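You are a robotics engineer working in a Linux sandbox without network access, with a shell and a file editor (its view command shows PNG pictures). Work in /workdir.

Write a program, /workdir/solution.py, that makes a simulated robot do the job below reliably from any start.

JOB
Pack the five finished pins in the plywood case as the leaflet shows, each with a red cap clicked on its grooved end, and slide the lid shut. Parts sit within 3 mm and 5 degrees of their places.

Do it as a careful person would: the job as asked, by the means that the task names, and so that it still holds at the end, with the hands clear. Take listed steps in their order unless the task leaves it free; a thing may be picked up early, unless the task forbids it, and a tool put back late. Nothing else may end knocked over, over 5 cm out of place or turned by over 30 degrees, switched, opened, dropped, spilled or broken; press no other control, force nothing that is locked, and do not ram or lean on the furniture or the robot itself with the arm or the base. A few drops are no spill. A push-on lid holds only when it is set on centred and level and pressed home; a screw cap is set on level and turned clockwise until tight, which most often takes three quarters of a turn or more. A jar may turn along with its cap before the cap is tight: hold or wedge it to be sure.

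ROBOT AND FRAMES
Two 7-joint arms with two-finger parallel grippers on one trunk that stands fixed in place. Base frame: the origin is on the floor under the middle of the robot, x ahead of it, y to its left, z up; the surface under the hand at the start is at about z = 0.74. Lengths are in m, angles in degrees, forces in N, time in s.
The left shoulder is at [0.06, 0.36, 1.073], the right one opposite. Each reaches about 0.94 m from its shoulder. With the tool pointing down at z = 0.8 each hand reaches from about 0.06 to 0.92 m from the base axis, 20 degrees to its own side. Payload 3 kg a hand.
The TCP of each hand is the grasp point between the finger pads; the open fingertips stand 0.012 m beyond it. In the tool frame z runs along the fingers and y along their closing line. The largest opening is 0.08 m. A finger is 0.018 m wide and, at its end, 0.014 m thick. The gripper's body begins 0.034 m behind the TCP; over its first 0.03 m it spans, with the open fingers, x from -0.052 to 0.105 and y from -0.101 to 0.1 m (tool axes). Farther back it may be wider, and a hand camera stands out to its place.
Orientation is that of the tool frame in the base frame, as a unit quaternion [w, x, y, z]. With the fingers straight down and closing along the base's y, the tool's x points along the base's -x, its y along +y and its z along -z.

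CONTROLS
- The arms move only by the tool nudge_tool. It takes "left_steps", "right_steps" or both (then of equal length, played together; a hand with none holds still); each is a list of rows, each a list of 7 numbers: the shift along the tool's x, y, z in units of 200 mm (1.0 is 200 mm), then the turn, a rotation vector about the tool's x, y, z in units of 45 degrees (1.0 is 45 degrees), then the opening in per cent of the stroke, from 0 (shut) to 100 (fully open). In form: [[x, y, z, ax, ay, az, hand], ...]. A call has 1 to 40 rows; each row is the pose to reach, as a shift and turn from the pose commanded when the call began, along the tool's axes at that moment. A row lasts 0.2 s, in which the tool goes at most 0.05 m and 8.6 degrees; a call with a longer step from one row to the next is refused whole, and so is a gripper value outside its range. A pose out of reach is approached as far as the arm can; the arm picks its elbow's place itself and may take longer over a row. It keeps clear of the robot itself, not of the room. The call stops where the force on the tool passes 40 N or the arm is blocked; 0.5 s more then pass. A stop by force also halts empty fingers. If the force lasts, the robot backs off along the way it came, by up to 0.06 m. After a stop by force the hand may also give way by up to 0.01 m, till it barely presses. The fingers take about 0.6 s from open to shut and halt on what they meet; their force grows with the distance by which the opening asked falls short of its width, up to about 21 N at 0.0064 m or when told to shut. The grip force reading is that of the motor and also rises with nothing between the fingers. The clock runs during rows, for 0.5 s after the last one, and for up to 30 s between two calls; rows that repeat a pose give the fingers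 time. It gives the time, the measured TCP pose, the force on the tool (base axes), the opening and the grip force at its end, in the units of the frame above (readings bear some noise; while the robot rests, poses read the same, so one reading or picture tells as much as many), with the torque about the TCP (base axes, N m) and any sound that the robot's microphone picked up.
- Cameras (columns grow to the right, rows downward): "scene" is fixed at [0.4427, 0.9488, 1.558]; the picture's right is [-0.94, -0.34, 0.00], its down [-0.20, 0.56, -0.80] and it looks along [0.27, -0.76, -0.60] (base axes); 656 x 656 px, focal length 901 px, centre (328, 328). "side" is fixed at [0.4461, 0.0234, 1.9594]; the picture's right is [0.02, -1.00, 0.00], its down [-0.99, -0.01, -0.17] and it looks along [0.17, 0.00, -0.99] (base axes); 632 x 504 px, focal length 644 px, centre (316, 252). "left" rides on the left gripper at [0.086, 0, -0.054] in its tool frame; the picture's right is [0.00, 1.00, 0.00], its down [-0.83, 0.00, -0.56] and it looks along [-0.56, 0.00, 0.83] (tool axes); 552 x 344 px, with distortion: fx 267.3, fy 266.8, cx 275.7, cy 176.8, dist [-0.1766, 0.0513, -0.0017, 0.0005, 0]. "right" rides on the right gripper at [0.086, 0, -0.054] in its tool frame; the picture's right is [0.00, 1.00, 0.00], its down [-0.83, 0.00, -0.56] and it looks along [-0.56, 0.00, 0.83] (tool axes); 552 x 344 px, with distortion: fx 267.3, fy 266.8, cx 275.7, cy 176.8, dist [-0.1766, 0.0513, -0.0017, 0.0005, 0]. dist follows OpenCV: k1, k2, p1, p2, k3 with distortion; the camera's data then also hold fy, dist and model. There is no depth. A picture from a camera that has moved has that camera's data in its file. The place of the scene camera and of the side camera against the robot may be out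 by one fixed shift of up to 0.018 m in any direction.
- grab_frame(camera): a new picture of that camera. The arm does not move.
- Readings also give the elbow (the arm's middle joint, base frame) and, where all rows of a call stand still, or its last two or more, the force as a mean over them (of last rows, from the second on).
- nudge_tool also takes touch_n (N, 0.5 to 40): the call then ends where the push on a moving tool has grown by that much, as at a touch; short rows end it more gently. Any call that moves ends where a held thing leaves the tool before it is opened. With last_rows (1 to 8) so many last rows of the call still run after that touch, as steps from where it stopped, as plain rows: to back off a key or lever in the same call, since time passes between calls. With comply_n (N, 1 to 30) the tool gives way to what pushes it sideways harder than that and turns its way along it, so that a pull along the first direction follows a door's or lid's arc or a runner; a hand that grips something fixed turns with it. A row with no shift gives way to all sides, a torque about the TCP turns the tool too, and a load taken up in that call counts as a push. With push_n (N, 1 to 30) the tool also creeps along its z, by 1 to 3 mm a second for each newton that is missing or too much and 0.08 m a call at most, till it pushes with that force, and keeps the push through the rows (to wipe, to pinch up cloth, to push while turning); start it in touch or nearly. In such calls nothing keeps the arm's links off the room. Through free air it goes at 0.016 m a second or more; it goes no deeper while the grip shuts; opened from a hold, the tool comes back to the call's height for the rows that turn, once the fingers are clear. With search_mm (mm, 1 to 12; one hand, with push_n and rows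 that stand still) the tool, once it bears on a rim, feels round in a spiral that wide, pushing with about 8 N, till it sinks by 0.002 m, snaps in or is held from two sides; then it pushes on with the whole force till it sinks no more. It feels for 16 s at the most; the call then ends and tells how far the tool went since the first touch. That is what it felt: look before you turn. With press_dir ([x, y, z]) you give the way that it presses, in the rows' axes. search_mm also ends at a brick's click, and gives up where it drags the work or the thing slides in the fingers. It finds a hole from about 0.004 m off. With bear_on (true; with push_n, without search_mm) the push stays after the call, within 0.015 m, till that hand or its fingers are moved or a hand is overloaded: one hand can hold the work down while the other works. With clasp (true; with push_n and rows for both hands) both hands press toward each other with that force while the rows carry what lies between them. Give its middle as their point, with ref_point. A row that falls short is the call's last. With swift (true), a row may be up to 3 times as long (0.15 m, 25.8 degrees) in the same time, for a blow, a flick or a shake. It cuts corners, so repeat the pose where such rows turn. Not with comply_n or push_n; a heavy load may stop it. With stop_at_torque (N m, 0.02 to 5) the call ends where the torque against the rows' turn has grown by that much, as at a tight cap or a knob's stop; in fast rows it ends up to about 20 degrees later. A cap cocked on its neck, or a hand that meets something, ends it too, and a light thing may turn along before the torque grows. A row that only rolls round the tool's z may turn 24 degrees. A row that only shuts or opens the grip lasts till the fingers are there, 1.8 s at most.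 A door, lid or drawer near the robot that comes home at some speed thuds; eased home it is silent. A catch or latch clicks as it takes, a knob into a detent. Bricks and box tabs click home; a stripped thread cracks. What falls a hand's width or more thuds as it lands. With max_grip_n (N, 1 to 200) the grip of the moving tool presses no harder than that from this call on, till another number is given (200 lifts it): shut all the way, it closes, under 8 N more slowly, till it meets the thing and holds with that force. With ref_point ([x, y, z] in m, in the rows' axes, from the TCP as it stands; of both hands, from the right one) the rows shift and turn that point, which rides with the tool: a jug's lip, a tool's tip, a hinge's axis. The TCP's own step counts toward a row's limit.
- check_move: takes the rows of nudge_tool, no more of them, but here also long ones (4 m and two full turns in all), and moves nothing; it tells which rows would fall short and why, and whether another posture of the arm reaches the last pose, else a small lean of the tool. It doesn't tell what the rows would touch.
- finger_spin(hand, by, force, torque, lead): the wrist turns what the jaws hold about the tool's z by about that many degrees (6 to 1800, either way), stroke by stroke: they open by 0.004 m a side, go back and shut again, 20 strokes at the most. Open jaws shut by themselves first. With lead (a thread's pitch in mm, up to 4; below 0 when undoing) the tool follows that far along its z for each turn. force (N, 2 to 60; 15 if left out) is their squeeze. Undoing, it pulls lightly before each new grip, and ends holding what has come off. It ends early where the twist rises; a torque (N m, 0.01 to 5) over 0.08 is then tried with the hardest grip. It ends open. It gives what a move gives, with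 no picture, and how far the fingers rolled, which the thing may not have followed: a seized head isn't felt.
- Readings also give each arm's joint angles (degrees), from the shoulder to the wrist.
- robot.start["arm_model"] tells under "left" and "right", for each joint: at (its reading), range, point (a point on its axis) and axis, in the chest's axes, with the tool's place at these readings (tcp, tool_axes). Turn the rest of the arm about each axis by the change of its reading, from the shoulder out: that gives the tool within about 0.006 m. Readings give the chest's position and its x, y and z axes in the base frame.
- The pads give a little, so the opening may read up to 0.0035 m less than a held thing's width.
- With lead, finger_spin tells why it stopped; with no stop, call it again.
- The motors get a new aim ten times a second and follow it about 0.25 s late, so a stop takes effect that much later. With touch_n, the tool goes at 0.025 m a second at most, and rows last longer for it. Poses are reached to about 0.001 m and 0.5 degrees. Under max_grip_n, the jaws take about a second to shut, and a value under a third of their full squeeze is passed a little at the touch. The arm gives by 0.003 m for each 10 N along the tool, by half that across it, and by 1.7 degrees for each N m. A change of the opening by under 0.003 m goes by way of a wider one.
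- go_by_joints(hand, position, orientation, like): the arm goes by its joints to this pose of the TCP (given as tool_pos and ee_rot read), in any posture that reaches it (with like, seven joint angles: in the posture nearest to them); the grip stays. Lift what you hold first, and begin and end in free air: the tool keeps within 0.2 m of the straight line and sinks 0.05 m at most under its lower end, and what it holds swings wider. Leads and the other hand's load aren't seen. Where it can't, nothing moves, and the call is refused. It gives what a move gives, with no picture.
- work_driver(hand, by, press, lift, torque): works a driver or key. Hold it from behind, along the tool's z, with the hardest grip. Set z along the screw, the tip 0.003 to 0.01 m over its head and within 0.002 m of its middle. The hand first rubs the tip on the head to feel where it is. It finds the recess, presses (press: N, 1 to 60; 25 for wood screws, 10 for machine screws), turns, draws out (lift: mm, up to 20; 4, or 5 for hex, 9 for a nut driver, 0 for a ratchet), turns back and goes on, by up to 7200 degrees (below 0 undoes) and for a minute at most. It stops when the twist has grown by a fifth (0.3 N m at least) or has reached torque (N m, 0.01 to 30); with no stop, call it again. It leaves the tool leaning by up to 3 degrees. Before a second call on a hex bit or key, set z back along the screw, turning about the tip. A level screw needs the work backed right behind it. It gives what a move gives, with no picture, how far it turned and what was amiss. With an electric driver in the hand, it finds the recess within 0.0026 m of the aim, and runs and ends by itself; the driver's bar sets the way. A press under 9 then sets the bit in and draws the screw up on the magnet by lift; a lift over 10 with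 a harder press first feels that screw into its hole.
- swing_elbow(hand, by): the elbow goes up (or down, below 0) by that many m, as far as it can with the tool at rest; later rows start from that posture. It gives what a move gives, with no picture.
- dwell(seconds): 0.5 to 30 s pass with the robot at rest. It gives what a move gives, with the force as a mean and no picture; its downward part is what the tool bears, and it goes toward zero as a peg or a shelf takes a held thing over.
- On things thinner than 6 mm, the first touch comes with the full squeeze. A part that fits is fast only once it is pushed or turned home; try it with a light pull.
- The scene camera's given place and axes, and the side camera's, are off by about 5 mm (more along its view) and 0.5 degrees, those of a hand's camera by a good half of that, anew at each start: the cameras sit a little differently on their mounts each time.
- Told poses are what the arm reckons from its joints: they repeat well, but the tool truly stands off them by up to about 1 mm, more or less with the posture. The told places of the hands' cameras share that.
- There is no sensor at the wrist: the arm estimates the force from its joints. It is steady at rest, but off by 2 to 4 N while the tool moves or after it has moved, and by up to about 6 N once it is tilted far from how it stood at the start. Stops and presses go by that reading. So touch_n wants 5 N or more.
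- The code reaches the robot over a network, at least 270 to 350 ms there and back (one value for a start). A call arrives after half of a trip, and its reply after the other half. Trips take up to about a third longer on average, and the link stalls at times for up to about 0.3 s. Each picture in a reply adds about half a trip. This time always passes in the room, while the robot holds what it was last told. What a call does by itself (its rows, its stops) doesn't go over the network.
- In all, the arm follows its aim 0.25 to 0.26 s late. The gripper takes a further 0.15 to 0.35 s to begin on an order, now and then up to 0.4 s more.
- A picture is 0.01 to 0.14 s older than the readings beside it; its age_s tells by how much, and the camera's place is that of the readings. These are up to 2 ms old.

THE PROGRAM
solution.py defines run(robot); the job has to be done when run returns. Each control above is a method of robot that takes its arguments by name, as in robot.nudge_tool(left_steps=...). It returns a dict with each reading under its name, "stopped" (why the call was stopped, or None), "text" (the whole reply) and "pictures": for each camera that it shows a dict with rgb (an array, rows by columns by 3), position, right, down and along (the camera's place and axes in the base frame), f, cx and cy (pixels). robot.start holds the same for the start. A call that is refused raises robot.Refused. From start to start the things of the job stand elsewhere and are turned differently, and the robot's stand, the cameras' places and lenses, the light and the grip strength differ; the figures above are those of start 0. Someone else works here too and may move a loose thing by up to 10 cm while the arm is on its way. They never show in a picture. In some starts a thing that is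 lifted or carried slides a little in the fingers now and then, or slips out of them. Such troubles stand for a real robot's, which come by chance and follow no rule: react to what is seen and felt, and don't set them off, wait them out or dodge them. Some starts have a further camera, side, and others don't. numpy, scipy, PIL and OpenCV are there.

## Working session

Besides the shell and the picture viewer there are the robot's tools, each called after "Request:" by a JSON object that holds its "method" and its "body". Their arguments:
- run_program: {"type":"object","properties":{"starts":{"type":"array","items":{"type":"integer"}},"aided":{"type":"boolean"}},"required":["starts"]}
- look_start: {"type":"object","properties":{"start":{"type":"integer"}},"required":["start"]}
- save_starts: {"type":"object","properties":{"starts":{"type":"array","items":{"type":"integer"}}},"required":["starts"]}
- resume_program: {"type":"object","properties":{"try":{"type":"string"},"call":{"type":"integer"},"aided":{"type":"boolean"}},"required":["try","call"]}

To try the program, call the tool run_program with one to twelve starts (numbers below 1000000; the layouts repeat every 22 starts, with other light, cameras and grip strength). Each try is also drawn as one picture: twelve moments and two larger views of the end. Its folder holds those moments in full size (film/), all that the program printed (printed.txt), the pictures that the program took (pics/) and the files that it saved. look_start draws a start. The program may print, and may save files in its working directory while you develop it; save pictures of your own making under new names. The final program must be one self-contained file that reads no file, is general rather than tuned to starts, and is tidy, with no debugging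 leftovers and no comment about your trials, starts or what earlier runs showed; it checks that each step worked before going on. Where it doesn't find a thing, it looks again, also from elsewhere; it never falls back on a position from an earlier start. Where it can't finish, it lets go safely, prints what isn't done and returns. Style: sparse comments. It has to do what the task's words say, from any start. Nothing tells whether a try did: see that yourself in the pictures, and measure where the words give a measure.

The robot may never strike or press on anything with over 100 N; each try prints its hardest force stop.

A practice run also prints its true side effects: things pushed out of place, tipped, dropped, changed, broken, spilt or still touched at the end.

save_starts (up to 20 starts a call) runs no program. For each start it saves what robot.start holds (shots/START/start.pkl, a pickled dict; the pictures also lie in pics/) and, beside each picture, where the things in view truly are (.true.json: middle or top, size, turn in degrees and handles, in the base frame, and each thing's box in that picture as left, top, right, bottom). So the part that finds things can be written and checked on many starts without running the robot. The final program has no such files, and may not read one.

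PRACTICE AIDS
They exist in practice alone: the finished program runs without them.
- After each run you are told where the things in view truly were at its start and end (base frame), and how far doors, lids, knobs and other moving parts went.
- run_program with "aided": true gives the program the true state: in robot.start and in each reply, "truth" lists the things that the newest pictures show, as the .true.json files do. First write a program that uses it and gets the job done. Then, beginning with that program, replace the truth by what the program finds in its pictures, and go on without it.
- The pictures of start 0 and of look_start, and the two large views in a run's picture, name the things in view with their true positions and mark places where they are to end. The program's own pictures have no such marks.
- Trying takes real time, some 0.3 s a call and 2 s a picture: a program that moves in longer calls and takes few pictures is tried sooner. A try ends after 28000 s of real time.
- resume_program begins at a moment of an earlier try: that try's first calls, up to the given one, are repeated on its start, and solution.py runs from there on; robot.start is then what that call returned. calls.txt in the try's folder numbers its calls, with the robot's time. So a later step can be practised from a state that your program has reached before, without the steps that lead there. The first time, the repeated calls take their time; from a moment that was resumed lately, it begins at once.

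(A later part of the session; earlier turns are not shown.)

```bash
cd /workdir && ls && wc -l src/*.py && cat tools/build.sh && ls runs | tail -20
```

```text
__pycache__
dev
pics
py
runs
shots
solution.py
src
start0
tools
view
  133 src/a_geometry.py
  138 src/b_shapes.py
  239 src/c_vision.py
   86 src/d_search.py
  176 src/d_stray.py
  221 src/e_arm.py
  110 src/f_bench.py
  262 src/g_plans.py
  346 src/h_job.py
  191 src/i_job.py
 1902 total
#!/bin/bash
# build.sh final | build.sh [extra dev files]
cd /workdir
if [ "$1" = final ]; then cat src/[a-z]_*.py > solution.py; else cat src/[a-z]_*.py "$@" dev/debug.py > solution.py; fi
python3 -m py_compile solution.py && wc -l solution.py
015_start5
016_start3
017_start3
018_start6
018_start7
019_start7
020_start6
021_start6
022_start11
022_start14
022_start15
022_start16
023_start6
024_start6
025_start18
026_start18
027_start18
028_start18
029_start19
030_start21
```

```bash
cd /workdir && cat src/a_geometry.py src/b_shapes.py
```

```text
"""Pack five capped pins into the plywood case as the leaflet shows and slide the lid shut.

Lengths are in mm and angles in degrees. Poses are 4 x 4 matrices in the base frame. A part's
own frame has its origin in the middle of its foot, x away from the robot, y left and z up.
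"""
from collections import Counter, namedtuple
from contextlib import suppress
from copy import copy
from dataclasses import dataclass
from functools import lru_cache
from itertools import product

import cv2
import numpy as np
from scipy.spatial import ConvexHull, cKDTree
from scipy.spatial.transform import Rotation

TABLE = 740.0
ORIGIN, DOWN = np.eye(4), np.diag([-1.0, 1.0, -1.0, 1.0])


# ---------------------------------------------------------------- geometry

def shift(x=0.0, y=0.0, z=0.0):
    pose = np.eye(4)
    pose[:3, 3] = x, y, z
    return pose


def twist(step):
    """A shift and a rotation vector as a pose, or rows of them as a stack of poses."""
    step = np.asarray(step, float)
    pose = np.tile(np.eye(4), step.shape[:-1] + (1, 1))
    pose[..., :3, 3], pose[..., :3, :3] = step[..., :3], Rotation.from_rotvec(np.radians(step[..., 3:])).as_matrix()
    return pose


def untwist(pose):
    return np.r_[pose[:3, 3], np.degrees(Rotation.from_matrix(pose[:3, :3]).as_rotvec())]


def turn(x=0.0, y=0.0, z=0.0):
    return twist((0, 0, 0, x, y, z))


def inv(pose):
    return np.linalg.inv(pose)


def apply(pose, points):
    origin = pose[:3, 3] if pose.ndim == 2 else pose[:, None, :3, 3]
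    return np.asarray(points, float) @ np.swapaxes(pose[..., :3, :3], -1, -2) + origin


def on_table(x, y, yaw=0.0):
    return shift(x, y, TABLE) @ turn(z=yaw)


def at(position, pose):
    """The pose's orientation at another position."""
    return shift(*position - pose[:3, 3]) @ pose


def moved(pose, step, about):
    """The pose after a step that is given in a frame of its own."""
    return pose @ about @ twist(step) @ inv(about)


def raised(pose, height):
    return shift(z=height) @ pose


def pitched(azimuth, pitch):
    """The tool, camera on top, swung up from pointing down toward the azimuth."""
    return turn(z=azimuth) @ turn(y=-pitch) @ turn(z=180) @ DOWN


def spanning(start, end):
    """The frame midway between two points, with y along them and z upward."""
    y, pose = unit(end - start), shift(*(start + end) / 2)
    x = unit(np.cross(y, [0, 0, 1]))
    pose[:3, :3] = np.c_[x, y, np.cross(x, y)]
    return pose


def bearing(vector):
    return float(np.degrees(np.arctan2(vector[1], vector[0])))


def heading(pose):
    return bearing(pose[:, 0])


def apart(a, b):
    return float(np.linalg.norm(a[:2, 3] - b[:2, 3]))


def gaps(a, b):
    """The distance and the angle between two poses."""
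    return np.linalg.norm(untwist(inv(a) @ b).reshape(2, 3), axis=1)


def blend(a, b, part):
    return a @ twist(untwist(inv(a) @ b) * part)


def slid(a, b, part):
    """That part of the way from a to b, along a straight line."""
    return at(a[:3, 3] + part * (b - a)[:3, 3], blend(a, b, part))


def unit(vectors):
    return vectors / (np.linalg.norm(vectors, axis=-1, keepdims=True) + 1e-12)


def grid(*axes):
    return np.stack(np.meshgrid(*axes, indexing='ij'), -1).astype(float)


def corners(x, y, z):
    return np.array(list(product(x, y, z)), float)


def pierced(points, eye, planes):
    """Which points a convex solid hides from the eye."""
    depth = points @ planes[:, :3].T + planes[:, 3] + 0.1
    rate = (eye - points) @ planes[:, :3].T
    cross = -depth / np.where(np.abs(rate) < 1e-9, 1e-9, rate)
    enter = np.where(rate < 0, cross, 0).max(1).clip(0)
    leave = np.where(rate >= 0, cross, 1).min(1).clip(None, 1)
    return leave > enter


# ---------------------------------------------------------------- the parts

class Shape:
    """Straight edges, turned outlines (radius, height) about z, and the convex solids behind them."""

    def __init__(self, size, solids, lines=(), turned=(), spacing=2.0, plain=0.07):
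        self.size, self.turned, self.plain = np.array(size, float), turned, plain
        self.planes = [np.unique(ConvexHull(s).equations.round(6), axis=0) for s in solids]
        self.spacing, self.cloud = spacing, np.unique(np.concatenate([self.skin(s) for s in solids]), axis=0)
        self.edges = [self.along(a, b) for line in lines for a, b in zip(line, line[1:])]
        self.hull = np.concatenate([*solids, *[drum(radius, [z]) for profile in turned for radius, z in profile]])
        self.middle = shift(z=size[2] / 2)

    def along(self, a, b):
        a, b = np.array(a, float), np.array(b, float)
        count = max(1, int(np.linalg.norm(b - a) / self.spacing))
        points = a + (np.arange(1, count + 1) / (count + 1))[:, None] * (b - a)
        return points, np.tile(unit(b - a), (count, 1))

    def rims(self, profile, eye):
        angle = np.radians(np.arange(0, 360, 9))
        out = np.stack([np.cos(angle), np.sin(angle), 0 * angle], 1)
        facing, distance = np.arctan2(eye[1], eye[0]), np.hypot(eye[0], eye[1])
        for (r0, z0), (r1, z1), (r2, z2) in zip(profile, profile[1:], profile[2:]):
            ring = r1 * out + [0, 0, z1]
            below = ((eye - ring) * ((z1 - z0) * out + [0, 0, r0 - r1])).sum(1) > 0
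            above = ((eye - ring) * ((z2 - z1) * out + [0, 0, r1 - r2])).sum(1) > 0
            yield ring[below != above], np.cross([0, 0, 1], out)[below != above]
            if r1 == r2 < distance:
                for side in facing + np.array([-1, 1]) * np.arccos(r1 / distance):
                    x, y = r1 * np.cos(side), r1 * np.sin(side)
                    yield self.along((x, y, z1), (x, y, z2))

    def hides(self, points, eye):
        return np.any([pierced(points, eye, planes) for planes in self.planes], axis=0)

    def gap(self, points):
        """About how far the nearest of the points is outside the shape."""
        return min((points @ planes[:, :3].T + planes[:, 3]).max(1).min() for planes in self.planes)

    def outline(self, eye):
        """Points on the edges that the eye sees, their directions and the edge each is on."""
        edges = self.edges + [rim for profile in self.turned for rim in self.rims(profile, eye)]
        points, directions = (np.concatenate(part) for part in zip(*edges))
        edge = np.concatenate([np.full(len(e[0]), k) for k, e in enumerate(edges)])
        seen = ~self.hides(points, eye)
        return points[seen], directions[seen], edge[seen]

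    def wire(self, count=72):
        """Some edge points and their directions: of all edges, or of a turned shape as seen along x."""
        edges = self.outline(np.array([200, 0, self.size[2] / 2]))[:2] if self.turned else map(np.concatenate, zip(*self.edges))
        return [part[np.linspace(0, len(part) - 1, count).astype(int)] for part in edges]

    def skin(self, solid):
        """Points on a solid's top, or all over it if the shape is slim enough to fall over."""
        spans = [np.linspace(a, b, int((b - a) / 10.5) + 2) for a, b in zip(np.min(solid, 0), np.max(solid, 0))]
        return grid(*spans[:2], spans[2] if self.size[0] < 20 else spans[2][-1:]).reshape(-1, 3)


def loop(x, y, z):
    return [(x[0], y[0], z), (x[1], y[0], z), (x[1], y[1], z), (x[0], y[1], z), (x[0], y[0], z)]


def posts(x, y, z):
    return [[(a, b, z[0]), (a, b, z[1])] for a in x for b in y]


def drum(radius, z):
    return [(radius * np.cos(a), radius * np.sin(a), h) for a in np.arange(12) * np.pi / 6 for h in z]


FLOOR, LEDGE, RIM = 6.0, 46.2, 58.0
INNER_X, INNER_Y, SLOT_X, PITCH = 79.25, 85.25, 38.0, 32.0
PIN_LEVEL, PIN_FOOT, PIN_LENGTH, CAPPED_LENGTH, HOLE_PITCH = 26.5, 8.0, 150.0, 153.0, 45.0
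HANDLE_X, PLATE, HANDLE_TOP = -71.5, 4.0, 24.0


def case_shape():
    x, y = INNER_X, INNER_Y
    solids = [corners((-88, 88), (-95, 95), (0, FLOOR)), corners((-88, -x), (-95, 95), (0, LEDGE)),
              corners((x, 88), (-95, 95), (0, RIM))]
    lines = [loop((-x, x), (-y, y), FLOOR)]
    for s in (-1, 1):
        solids += [corners((-88, 88), (s * y, s * 95), (0, LEDGE)), corners((-76, 88), (s * y, s * 95), (52.2, RIM)),
                   corners((-76, 88), (s * 90.5, s * 95), (0, RIM))]
        solids += [corners((c - 12.4, c + 12.4), (s * 78.7, s * y), (0, 44)) for c in (-SLOT_X, SLOT_X)]
        lines += [[(x, 0, RIM), (x, s * y, RIM), (-76, s * y, RIM), (-76, s * 95, RIM), (88, s * 95, RIM), (88, 0, RIM)],
                  [(-x, 0, LEDGE), (-x, s * y, LEDGE), (x, s * y, LEDGE)],
                  [(-88, 0, LEDGE), (-88, s * 95, LEDGE), (-88, s * 95, 0)], [(88, s * 95, 0), (88, s * 95, RIM)]]
    return Shape((176, 190, RIM), solids, lines, spacing=2.5)


def comb_shape(teeth, back, **options):
    """A comb with the tips of its teeth and its back at those heights."""
    root, ends = teeth + 8 * np.sign(back - teeth), [(84.5, back), (-84.5, back)]
    edge = [(-84.5, teeth), *[(y + 8 * k, teeth if k else root) for y in PITCH * np.arange(-2, 3) for k in (-1, 0, 1)],
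            (84.5, teeth)]
    solids = [[(x, y, z) for x in (-6, 6) for y, h in pair for z in (back, h)] for pair in zip(edge, edge[1:])]
    lines = [[(x, y, z) for y, z in edge + ends + edge[:1]] for x in (-6, 6)]
    lines += [[(-6, y, z), (6, y, z)] for y, z in edge + ends]
    solids.append(corners((-6, 6), (-84.5, 84.5), (back, root)))
    return Shape((12, 169, max(teeth, back)), solids, lines, spacing=1.5, **options)


def block_shape():
    x, y = (-35, 35), (-115, 115)
    lines = [loop(x, y, 32)] + posts(x, y, (0, 32)) + [[(x[0], end, 0), (x[1], end, 0)] for end in y]
    return Shape((70, 230, 32), [corners(x, y, (0, 32))], lines, spacing=2.5)


def lid_shape():
    x, y = (HANDLE_X - 8, HANDLE_X + 8), (-27.5, 27.5)
    plate = [(-83.5, -89.5), (77.5, -89.5), (83.5, -86.5), (83.5, 86.5), (77.5, 89.5), (-83.5, 89.5), (-83.5, -89.5)]
    solids = [[(*p, z) for p in plate for z in (0, PLATE)], corners(x, y, (0, HANDLE_TOP))]
    lines = [[(*p, PLATE) for p in plate], loop(x, y, HANDLE_TOP)] + posts(x, y, (PLATE, HANDLE_TOP))
    return Shape((167, 179, PLATE), solids, lines)


def cap_profile(z):
    return [(0, z), (8.5, z), (8.5, z + 16.5), (7.0, z + 18), (0, z + 18)]


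PIN_PROFILE = [(0, 0), (5, 0), (6, 1), (6, PIN_LENGTH - 1), (5, PIN_LENGTH), (0, PIN_LENGTH)]
SHAPES = {
    'case': case_shape(),
    'beech comb': comb_shape(20, 0),
    'black comb': comb_shape(0, 17, plain=0.045),
    'block': block_shape(),
    'lid': lid_shape(),
    'cap': Shape((17, 17, 18), [drum(7.0, (0.5, 17.5))], turned=[cap_profile(0)], spacing=1.0),
    'pin': Shape((12, 12, PIN_LENGTH), [drum(5.0, (1, 149))], turned=[PIN_PROFILE]),
    'capped pin': Shape((17, 17, CAPPED_LENGTH), [drum(5.0, (1, 149)), drum(8.3, (135.2, 151))],
                        turned=[PIN_PROFILE, cap_profile(CAPPED_LENGTH - 18)], spacing=1.5),
}
FINGER_CORNERS = np.r_[corners((-11, 11), (-0.5, 17), (-7, 14)), corners((-13, 13), (8, 29), (-45, -18))]
FINGER = Shape((0, 0, 0), [FINGER_CORNERS])
```

```bash
cd /workdir && cat src/c_vision.py src/d_search.py
```

```text
# ---------------------------------------------------------------- vision

@dataclass(eq=False)
class Thing:
    kind: str
    pose: np.ndarray
    score: float = 0.0

    @property
    def shape(self):
        return SHAPES[self.kind]

    def cloud(self):
        return apply(self.pose, self.shape.cloud)

    def middle(self):
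        return self.pose @ self.shape.middle

    def lowest(self):
        return apply(self.pose, self.shape.hull)[:, 2].min()

    def stands(self):
        return self.pose[2, 2] > 0.995 and abs(self.pose[2, 3] - TABLE) < 0.1


class Shot:
    """A hand camera's picture, with the place it was taken from."""

    def __init__(self, picture, tool, opening, mount):
        self.lens, self.tool = picture, tool
        self.fingers = [tool @ turn(z=side) @ shift(y=opening / 2) for side in (0, 180)]
        self.told = self.told_pose(picture)
        self.pose = self.told @ mount
        rgb = np.asarray(picture['rgb'], np.float32)
        self.linear = cv2.GaussianBlur((rgb / 255) ** 2.2, (0, 0), 0.5)
        self.log = np.log(cv2.GaussianBlur(rgb, (0, 0), 0.8) + 12)
        du, dv = (cv2.Sobel(self.log, cv2.CV_32F, k, 1 - k, scale=1 / 8) for k in (1, 0))
        self.tensor = np.stack([(du * du).sum(2), (du * dv).sum(2), (dv * dv).sum(2)], -1)

    @staticmethod
    def told_pose(picture):
        pose = shift(*1000 * np.array(picture['position']))
        axes = np.array([picture['right'], picture['down'], picture['along']]).T
        pose[:3, :3] = Rotation.from_matrix(axes).as_matrix()
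        return pose

    def pixels(self, local):
        lens = self.lens
        k1, k2, p1, p2, k3 = lens.get('dist', (0,) * 5)
        depth = np.maximum(local[..., 2], 1.0)
        x, y = np.clip(local[..., 0] / depth, -3, 3), np.clip(local[..., 1] / depth, -3, 3)
        r = x * x + y * y
        gain = 1 + r * (k1 + r * (k2 + r * k3))
        u = x * gain + 2 * p1 * x * y + p2 * (r + 2 * x * x)
        v = y * gain + 2 * p2 * x * y + p1 * (r + 2 * y * y)
        return np.stack([lens['f'] * u + lens['cx'], lens.get('fy', lens['f']) * v + lens['cy']], -1)

    def project(self, points):
        return self.pixels(apply(inv(self.pose), points))

    def sees(self, points, others=()):
        """Which points are in the picture and not behind the fingers or the other things."""
        pixel = self.project(points)
        seen = np.all((pixel > 3) & (pixel < np.array(self.log.shape[1::-1]) - 4), axis=-1)
        for shape, pose in [(FINGER, f) for f in self.fingers] + [(t.shape, t.pose) for t in others]:
            seen &= ~shape.hides(apply(inv(pose), points), apply(inv(pose), self.pose[:3, 3]))
        return seen

    def cover_fingers(self, image, value):
        for finger in self.fingers:
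            cv2.fillConvexPoly(image, cv2.convexHull(self.project(apply(finger, FINGER_CORNERS)).astype(np.int32)), value)
        return image

    def outline(self, shape, pose, others):
        """Visible edge points: place on the shape, pixel, normal, edge number, pixels per camera mm."""
        points, directions, edge = shape.outline(apply(inv(pose), self.pose[:3, 3]))
        seen = self.sees(apply(pose, points), others)
        to_camera = inv(self.pose) @ pose
        local = apply(to_camera, points[seen])
        pixel = self.pixels(local)
        slope = np.stack([(self.pixels(local + 0.01 * e) - pixel) / 0.01 for e in np.eye(3)], -1)
        tangent = unit(np.einsum('nij,nj->ni', slope, directions[seen] @ to_camera[:3, :3].T))
        return points[seen], pixel, tangent[:, ::-1] * [-1, 1], edge[seen], slope

    def crispness(self, pixel, normal, plain):
        """From 0 to 1: how plainly an edge with that normal passes through each pixel."""
        uu, uv, vv = np.moveaxis(sample(self.tensor, pixel), -1, 0)
        across = uu * normal[..., 0] ** 2 + 2 * uv * normal[..., 0] * normal[..., 1] + vv * normal[..., 1] ** 2
        lead = np.sqrt(across.clip(0)) - np.sqrt((uu + vv - across).clip(0))
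        return np.tanh(lead.clip(0) / plain)

    def nearest_edges(self, pixel, normal, reach):
        """How far along each normal the picture has an edge, and how much to trust it."""
        steps = np.arange(-reach - 1, reach + 1.01, 0.5)
        line = pixel[:, None] + steps[:, None] * normal[:, None]
        side = 1.2 * normal[:, None, ::-1] * [-1, 1]
        values = sum(sample(self.linear, line + k * side, cv2.INTER_CUBIC) for k in (-1, 0, 1)) / 3
        change = np.linalg.norm(values[:, 2:] - values[:, :-2], axis=2)
        contrast = change / (np.linalg.norm(values[:, 1:-1], axis=2) + 0.02)
        peak = (change[:, 1:-1] >= change[:, :-2]) & (change[:, 1:-1] > change[:, 2:])
        merit = peak * np.tanh(contrast[:, 1:-1] / 0.3) * np.exp(-(steps[2:-2] / reach) ** 2)
        rows, best = np.arange(len(pixel)), merit.argmax(1) + 1
        a, b, c = (change[rows, best + k] for k in (-1, 0, 1))
        offset = steps[best + 1] + 0.25 * ((a - c) / np.minimum(a - 2 * b + c, -1e-9)).clip(-1, 1)
        return offset, (merit.max(1) > 0) * ((contrast[rows, best] - 0.03) / 0.15).clip(0, 1)


def sample(image, pixel, mode=cv2.INTER_LINEAR, outside=0.0):
    pixel = np.asarray(pixel, np.float32)
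    if not pixel.size:
        return np.zeros(pixel.shape[:-1] + image.shape[2:], np.float32)
    sheet = pixel if pixel.ndim == 3 else pixel[None]
    return cv2.remap(image, sheet, None, mode, borderValue=outside).reshape(pixel.shape[:-1] + image.shape[2:])


def motion(points, slope, to_camera):
    """Pixels per mm and per degree of the shape's six motions, for each point."""
    linear = slope @ to_camera[:3, :3]
    return np.concatenate([linear, np.radians(np.cross(points[:, None], linear))], 2)


def support(shots, shape, pose, others=()):
    """From 0 to 1: how much of a shape's outline the pictures show."""
    values = np.concatenate([shot.crispness(*shot.outline(shape, pose, others)[1:3], shape.plain) for shot in shots])
    return float(values.mean()) if len(values) >= 12 else 0.0


def align(shots, shape, pose, spans, about, others):
    """The best pose on a lattice that spans so far along each of the shape's motions."""
    views = []
    for shot in shots:
        points, pixel, normal, _, slope = shot.outline(shape, pose, others)
        if len(points) >= 12:
            pick = np.linspace(0, len(points) - 1, min(len(points), 160 // len(shots))).astype(int)
            rate = motion(apply(inv(about), points[pick]), slope[pick], inv(shot.pose) @ pose @ about)
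            views.append((shot, pixel[pick], normal[pick], rate))
    if not views:
        return pose
    speed = np.percentile(np.linalg.norm(np.concatenate([view[3] for view in views]), axis=1), 85, axis=0)
    halves = np.array(spans) * speed / 1.5
    while np.prod(2 * np.ceil(halves) + 1) > 9000:
        halves *= 0.9
    steps = grid(*[np.linspace(-s, s, 2 * int(n) + 1) for s, n in zip(spans, np.ceil(halves))]).reshape(-1, 6)
    merit = np.mean([shot.crispness(pixel + (steps @ rate.reshape(-1, 6).T).reshape(len(steps), -1, 2), normal, shape.plain).mean(1)
                     for shot, pixel, normal, rate in views], axis=0)
    merit -= 0.02 * ((steps / (np.array(spans) + 1e-9)) ** 2).sum(1)
    return moved(pose, steps[merit.argmax()], about)


def edge_equations(shot, shape, pose, reach, about, others):
    """Rates for the shape's and the camera's motions, the offsets to explain, and their weights."""
    points, pixel, normal, edge, slope = shot.outline(shape, pose, others)
    offset, trust = shot.nearest_edges(pixel, normal, reach)
    if reach < 3.5:
        gap = pixel[:, None] - pixel
        crowded = (np.abs(gap).max(2) < 3) & (edge[:, None] != edge) & (np.abs(normal @ normal.T) > 0.8)
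        trust = trust * np.where(crowded.any(1), 0.1, 1)
    to_camera = inv(shot.pose) @ pose
    own = motion(apply(inv(about), points), slope, to_camera @ about)
    camera = -motion(apply(to_camera, points), slope, np.eye(4))
    return np.einsum('ni,nij->nj', normal, np.concatenate([own, camera], 2)), offset, trust


def robust_step(rates, offset, trust, give, strayed, scale):
    step, stiffness = np.zeros(len(give)), 1 / (np.array(give) + 1e-4) ** 2
    for _ in range(8):
        weight = 0.5 * trust / (1 + ((offset - rates @ step) / scale) ** 2) ** 2
        step = np.linalg.solve(rates.T @ (rates * weight[:, None]) + np.diag(stiffness),
                               rates.T @ (weight * offset) - stiffness * strayed)
        scale = max(0.8 * scale, 0.4)
    return step


def fit(shots, kind, guess, give, spans=None, about=ORIGIN, others=()):
    """Lay a part's edges on the pictures'. give: how far each motion, in the frame about, may be off the guess."""
    shape = SHAPES[kind]
    pose = guess if spans is None else align(shots, shape, guess, spans, about, others)
    for reach in (4, 3, 2, 2):
        rates, offset, trust = map(np.concatenate, zip(*[edge_equations(s, shape, pose, reach, about, others) for s in shots]))
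        strayed = untwist(inv(guess @ about) @ pose @ about)
        pose = moved(pose, robust_step(rates[:, :6], offset, trust, give, strayed, reach / 2), about)
    return Thing(kind, pose, support(shots, shape, pose, others))


# Shifts by which a part's edges can be taken for one another.
ALIASES = {'case': [(10, 0, 0), (0, 10, 0)], 'capped pin': [(0, 0, 10), (0, 0, 20)],
           **dict.fromkeys(('beech comb', 'black comb'), [(0, 10, 0), (0, 20, 0)])}


def refit(shot, thing, slack, others):
    """A thing that may have slid or turned a little on what it lies on."""
    slides = [np.zeros(3)] + [way * np.array(alias) for alias in ALIASES.get(thing.kind, ()) for way in (-1, 1)]
    about, turns = inv(thing.pose) @ shift(*thing.middle()[:3, 3]), thing.kind != 'cap' or not thing.stands()
    seen = [fit([shot], thing.kind, thing.pose @ shift(*slide), (6, 6, 0, 0, 0, 4 * turns),
                (slack, slack, 0, 0, 0, turns * slack / 2), about, others) for slide in slides]
    return max(seen, key=lambda found: found.score - apart(found.middle(), thing.middle()) / 250)


# Where to begin looking for a held part: slid along the pads, sunk, and swung about the closing line.
Slips = namedtuple('Slips', 'slid sunk swung least')
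SLIPS = {'capped pin': Slips(range(-54, 25, 6), [0], (0, -8, 8), 0.55), 'cap': Slips([0], (0, 4, 8), [0], 0.55),
         'beech comb': Slips(range(-12, 13, 6), (0, 5), (0, -8, 8), 0.52), 'black comb': Slips([0], [0], (0, -6, 6), 0.64),
         'lid': Slips(range(-12, 13, 6), (0, 5), (0, -8, 8), 0.55)}


def fit_held(shot, kind, grip):
    """A held part, and how far it has slid, sunk and swung in the fingers."""
    about, tries = inv(grip) @ shift(z=4), []
    give = (1.5, 0.6, 1.5, 1, 1, 0.5) if kind == 'cap' else (3, 0.6, 1.5, 1, 4, 0.5)
    for x, z, swing in product(*SLIPS[kind][:3]):
        guess = moved(shot.tool @ grip, (x, 0, z, 0, swing, 0), about)
        seen = fit([shot], kind, guess, give, (give[0], 0.6, 2.5, 0, give[4], 0), about)
        tries.append((seen, np.abs(untwist(inv(shot.tool @ grip @ about) @ seen.pose @ about)[::2])))
    return max(tries, key=lambda pair: pair[0].score - pair[1] @ [1 / 600, 1 / 150, 1 / 400])


def calibrate(shots, pose, others=()):
    """The camera's error on its mount, from several pictures of the case at rest."""
    shape, count, mount, level = SHAPES['case'], len(shots), np.eye(4), pose
    poses = [fit([s], 'case', pose, (20, 20, 10, 0.5, 0.5, 10), (12, 12, 9, 0, 0, 0), others=others).pose for s in shots]
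    give = np.r_[50, 50, 0.3, 0, 0, 20, 3, 3, 6, 0.4, 0.4, 0.4, np.tile([0.25, 0.25, 0.25, 0.03, 0.03, 0.03], count)]
    for reach in (4, 3, 3, 2, 2):
        blocks = []
        for k, shot in enumerate(shots):
            rates, offset, trust = edge_equations(shot, shape, poses[k], reach, ORIGIN, others)
            offset = offset + rates[:, :6] @ untwist(inv(pose) @ poses[k])
            blocks.append((np.c_[rates, np.kron(np.eye(count)[k], rates[:, :6])], offset, trust))
        rates, offset, trust = (np.concatenate(part) for part in zip(*blocks))
        start = np.r_[np.zeros(12), np.concatenate([untwist(inv(pose) @ p) for p in poses])]
        strayed = np.r_[untwist(inv(level) @ pose), untwist(mount), np.zeros(6 * count)]
        step = start + robust_step(rates, offset - rates @ start, trust, give, strayed + start, reach / 2)
        pose, mount = pose @ twist(step[:6]), mount @ twist(step[6:12])
        poses = [pose @ twist(own) for own in step[12:].reshape(count, 6)]
        for shot in shots:
            shot.pose = shot.told @ mount
    scatter = max(apart(pose, p) for p in poses)
    return mount, Thing('case', pose, min(support([s], shape, pose, others) for s in shots)), scatter


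# ---------------------------------------------------------------- finding things that stand on the table

def table_colour(shot):
    points = grid(np.arange(550, 980, 10), np.arange(-450, 450, 10), [TABLE]).reshape(-1, 3)
    colours = sample(shot.log, shot.project(points[shot.sees(points)]))
    redness = colours[:, 0] - colours[:, 1]
    return np.median(colours[redness <= np.percentile(redness, 60)], axis=0)


def ramp(values, low, high):
    return ((values - low) / (high - low)).clip(0, 1)


def tinted(shot, table, tint):
    """From 0 to 1: how far each pixel has that tint against the table's colour; 0.5 behind the fingers."""
    r, g, b = np.moveaxis(shot.log - table, -1, 0)
    red = ramp(r - g, 0.55, 0.75)
    image = {'red': red, 'wood': ramp(r - b, 0.25, 0.42) * (1 - red),
             'black': ramp(b - g + (r - g) / 2, 0.07, 0.17) * ramp(-g, -0.35, -0.1) * (1 - red)}[tint]
    return shot.cover_fingers(np.ascontiguousarray(image, np.float32), 0.5)


def rectangles(shot, image, size, middle, radius, yaws):
    """Poses at which a box of that size on the table would show as a patch of the image, best first."""
    n = int((radius + np.hypot(size[0], size[1]) / 2 + 12) / 2)
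    axis = 2.0 * np.arange(-n, n + 1)
    levels = [sample(image, shot.project(grid(middle[0] + axis, middle[1] + axis, [TABLE + z])[:, :, 0]), outside=0.5)
              for z in (0, size[2])]
    found = []
    for yaw in yaws:
        c, s = np.cos(np.radians(yaw)), np.sin(np.radians(yaw))
        warp = np.array([[c, s, n * (1 - c - s)], [-s, c, n * (1 - c + s)]])
        turned = [cv2.warpAffine(level, warp, level.shape, flags=cv2.WARP_INVERSE_MAP | 1) for level in levels]
        sides = []
        for k in (0, 1):
            window = (3, 2 * int(0.22 * size[1 - k]) + 1)[::2 * k - 1]
            strip = np.minimum(*[cv2.blur(level, window) for level in turned])
            inner, outer = round(size[k] / 4 - 2), round(size[k] / 4 + 2.5)
            sides += [np.roll(strip, way * inner, k) - np.roll(strip, way * outer, k) for way in (-1, 1)]
        merit = 0.7 * np.mean(sides, 0) + 0.3 * np.min(sides, 0)
        for i, j in np.argwhere((merit > 0.27) & (merit >= cv2.dilate(merit, np.ones((7, 7))))):
            x, y = c * axis[i] - s * axis[j], s * axis[i] + c * axis[j]
            if np.hypot(x, y) < radius:
                found.append((merit[i, j], middle[0] + x, middle[1] + y, yaw))
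    poses = []
    for _, x, y, yaw in sorted(found, reverse=True):
        if not any(covers(pose, size, (x, y, TABLE), 6) for pose in poses):
            poses.append(on_table(x, y, yaw))
    return poses


def covers(pose, size, points, margin):
    """Whether any of the points lies over a footprint grown by the margin."""
    return bool((np.abs(apply(inv(pose), points)[..., :2]) < np.array(size[:2]) / 2 + margin).all(-1).any())


Search = namedtuple('Search', 'tint size yaws least')
SEARCHES = {
    'case': Search('wood', (176, 190, 50), range(-56, 57, 4), 0.6),
    'lid': Search('wood', (167, 179, 4), range(-60, 61, 4), 0.65),
    'block': Search('wood', (70, 230, 32), range(-60, 61, 4), 0.6),
    'beech comb': Search('wood', (12, 169, 15), range(-90, 90, 3), 0.55),
    'black comb': Search('black', (12, 169, 17), range(-90, 90, 3), 0.58),
    'cap': Search('red', (15, 15, 18), (0,), 0.75),
    'capped pin': Search('red', None, None, 0.55),
}
ON_TABLE = (6, 6, 0, 0, 0, 4)


def find(shot, table, kind, middle, radius, others=()):
    """The things of a kind that stand on the table within the radius, best first."""
    search, found = SEARCHES[kind], []
    spans = (3, 3, 0, 0, 0, 0) if kind == 'cap' else (4, 5, 0, 0, 0, 2)
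    give = ON_TABLE if kind != 'cap' else (6, 6, 0, 0, 0, 0)
    for guess in rectangles(shot, tinted(shot, table, search.tint), search.size, middle, radius, search.yaws)[:9]:
        place = guess[:3, 3]
        if not (500 < place[0] < 1000) or any(covers(t.pose, t.shape.size, place, 3) for t in [*others, *found]):
            continue
        if shot.sees(apply(guess, SHAPES[kind].cloud), others).mean() < 0.6:
            continue
        thing = fit([shot], kind, guess, give, spans, others=others)
        if thing.score > search.least:
            found.append(thing)
    return sorted(found, key=lambda thing: -thing.score)
```

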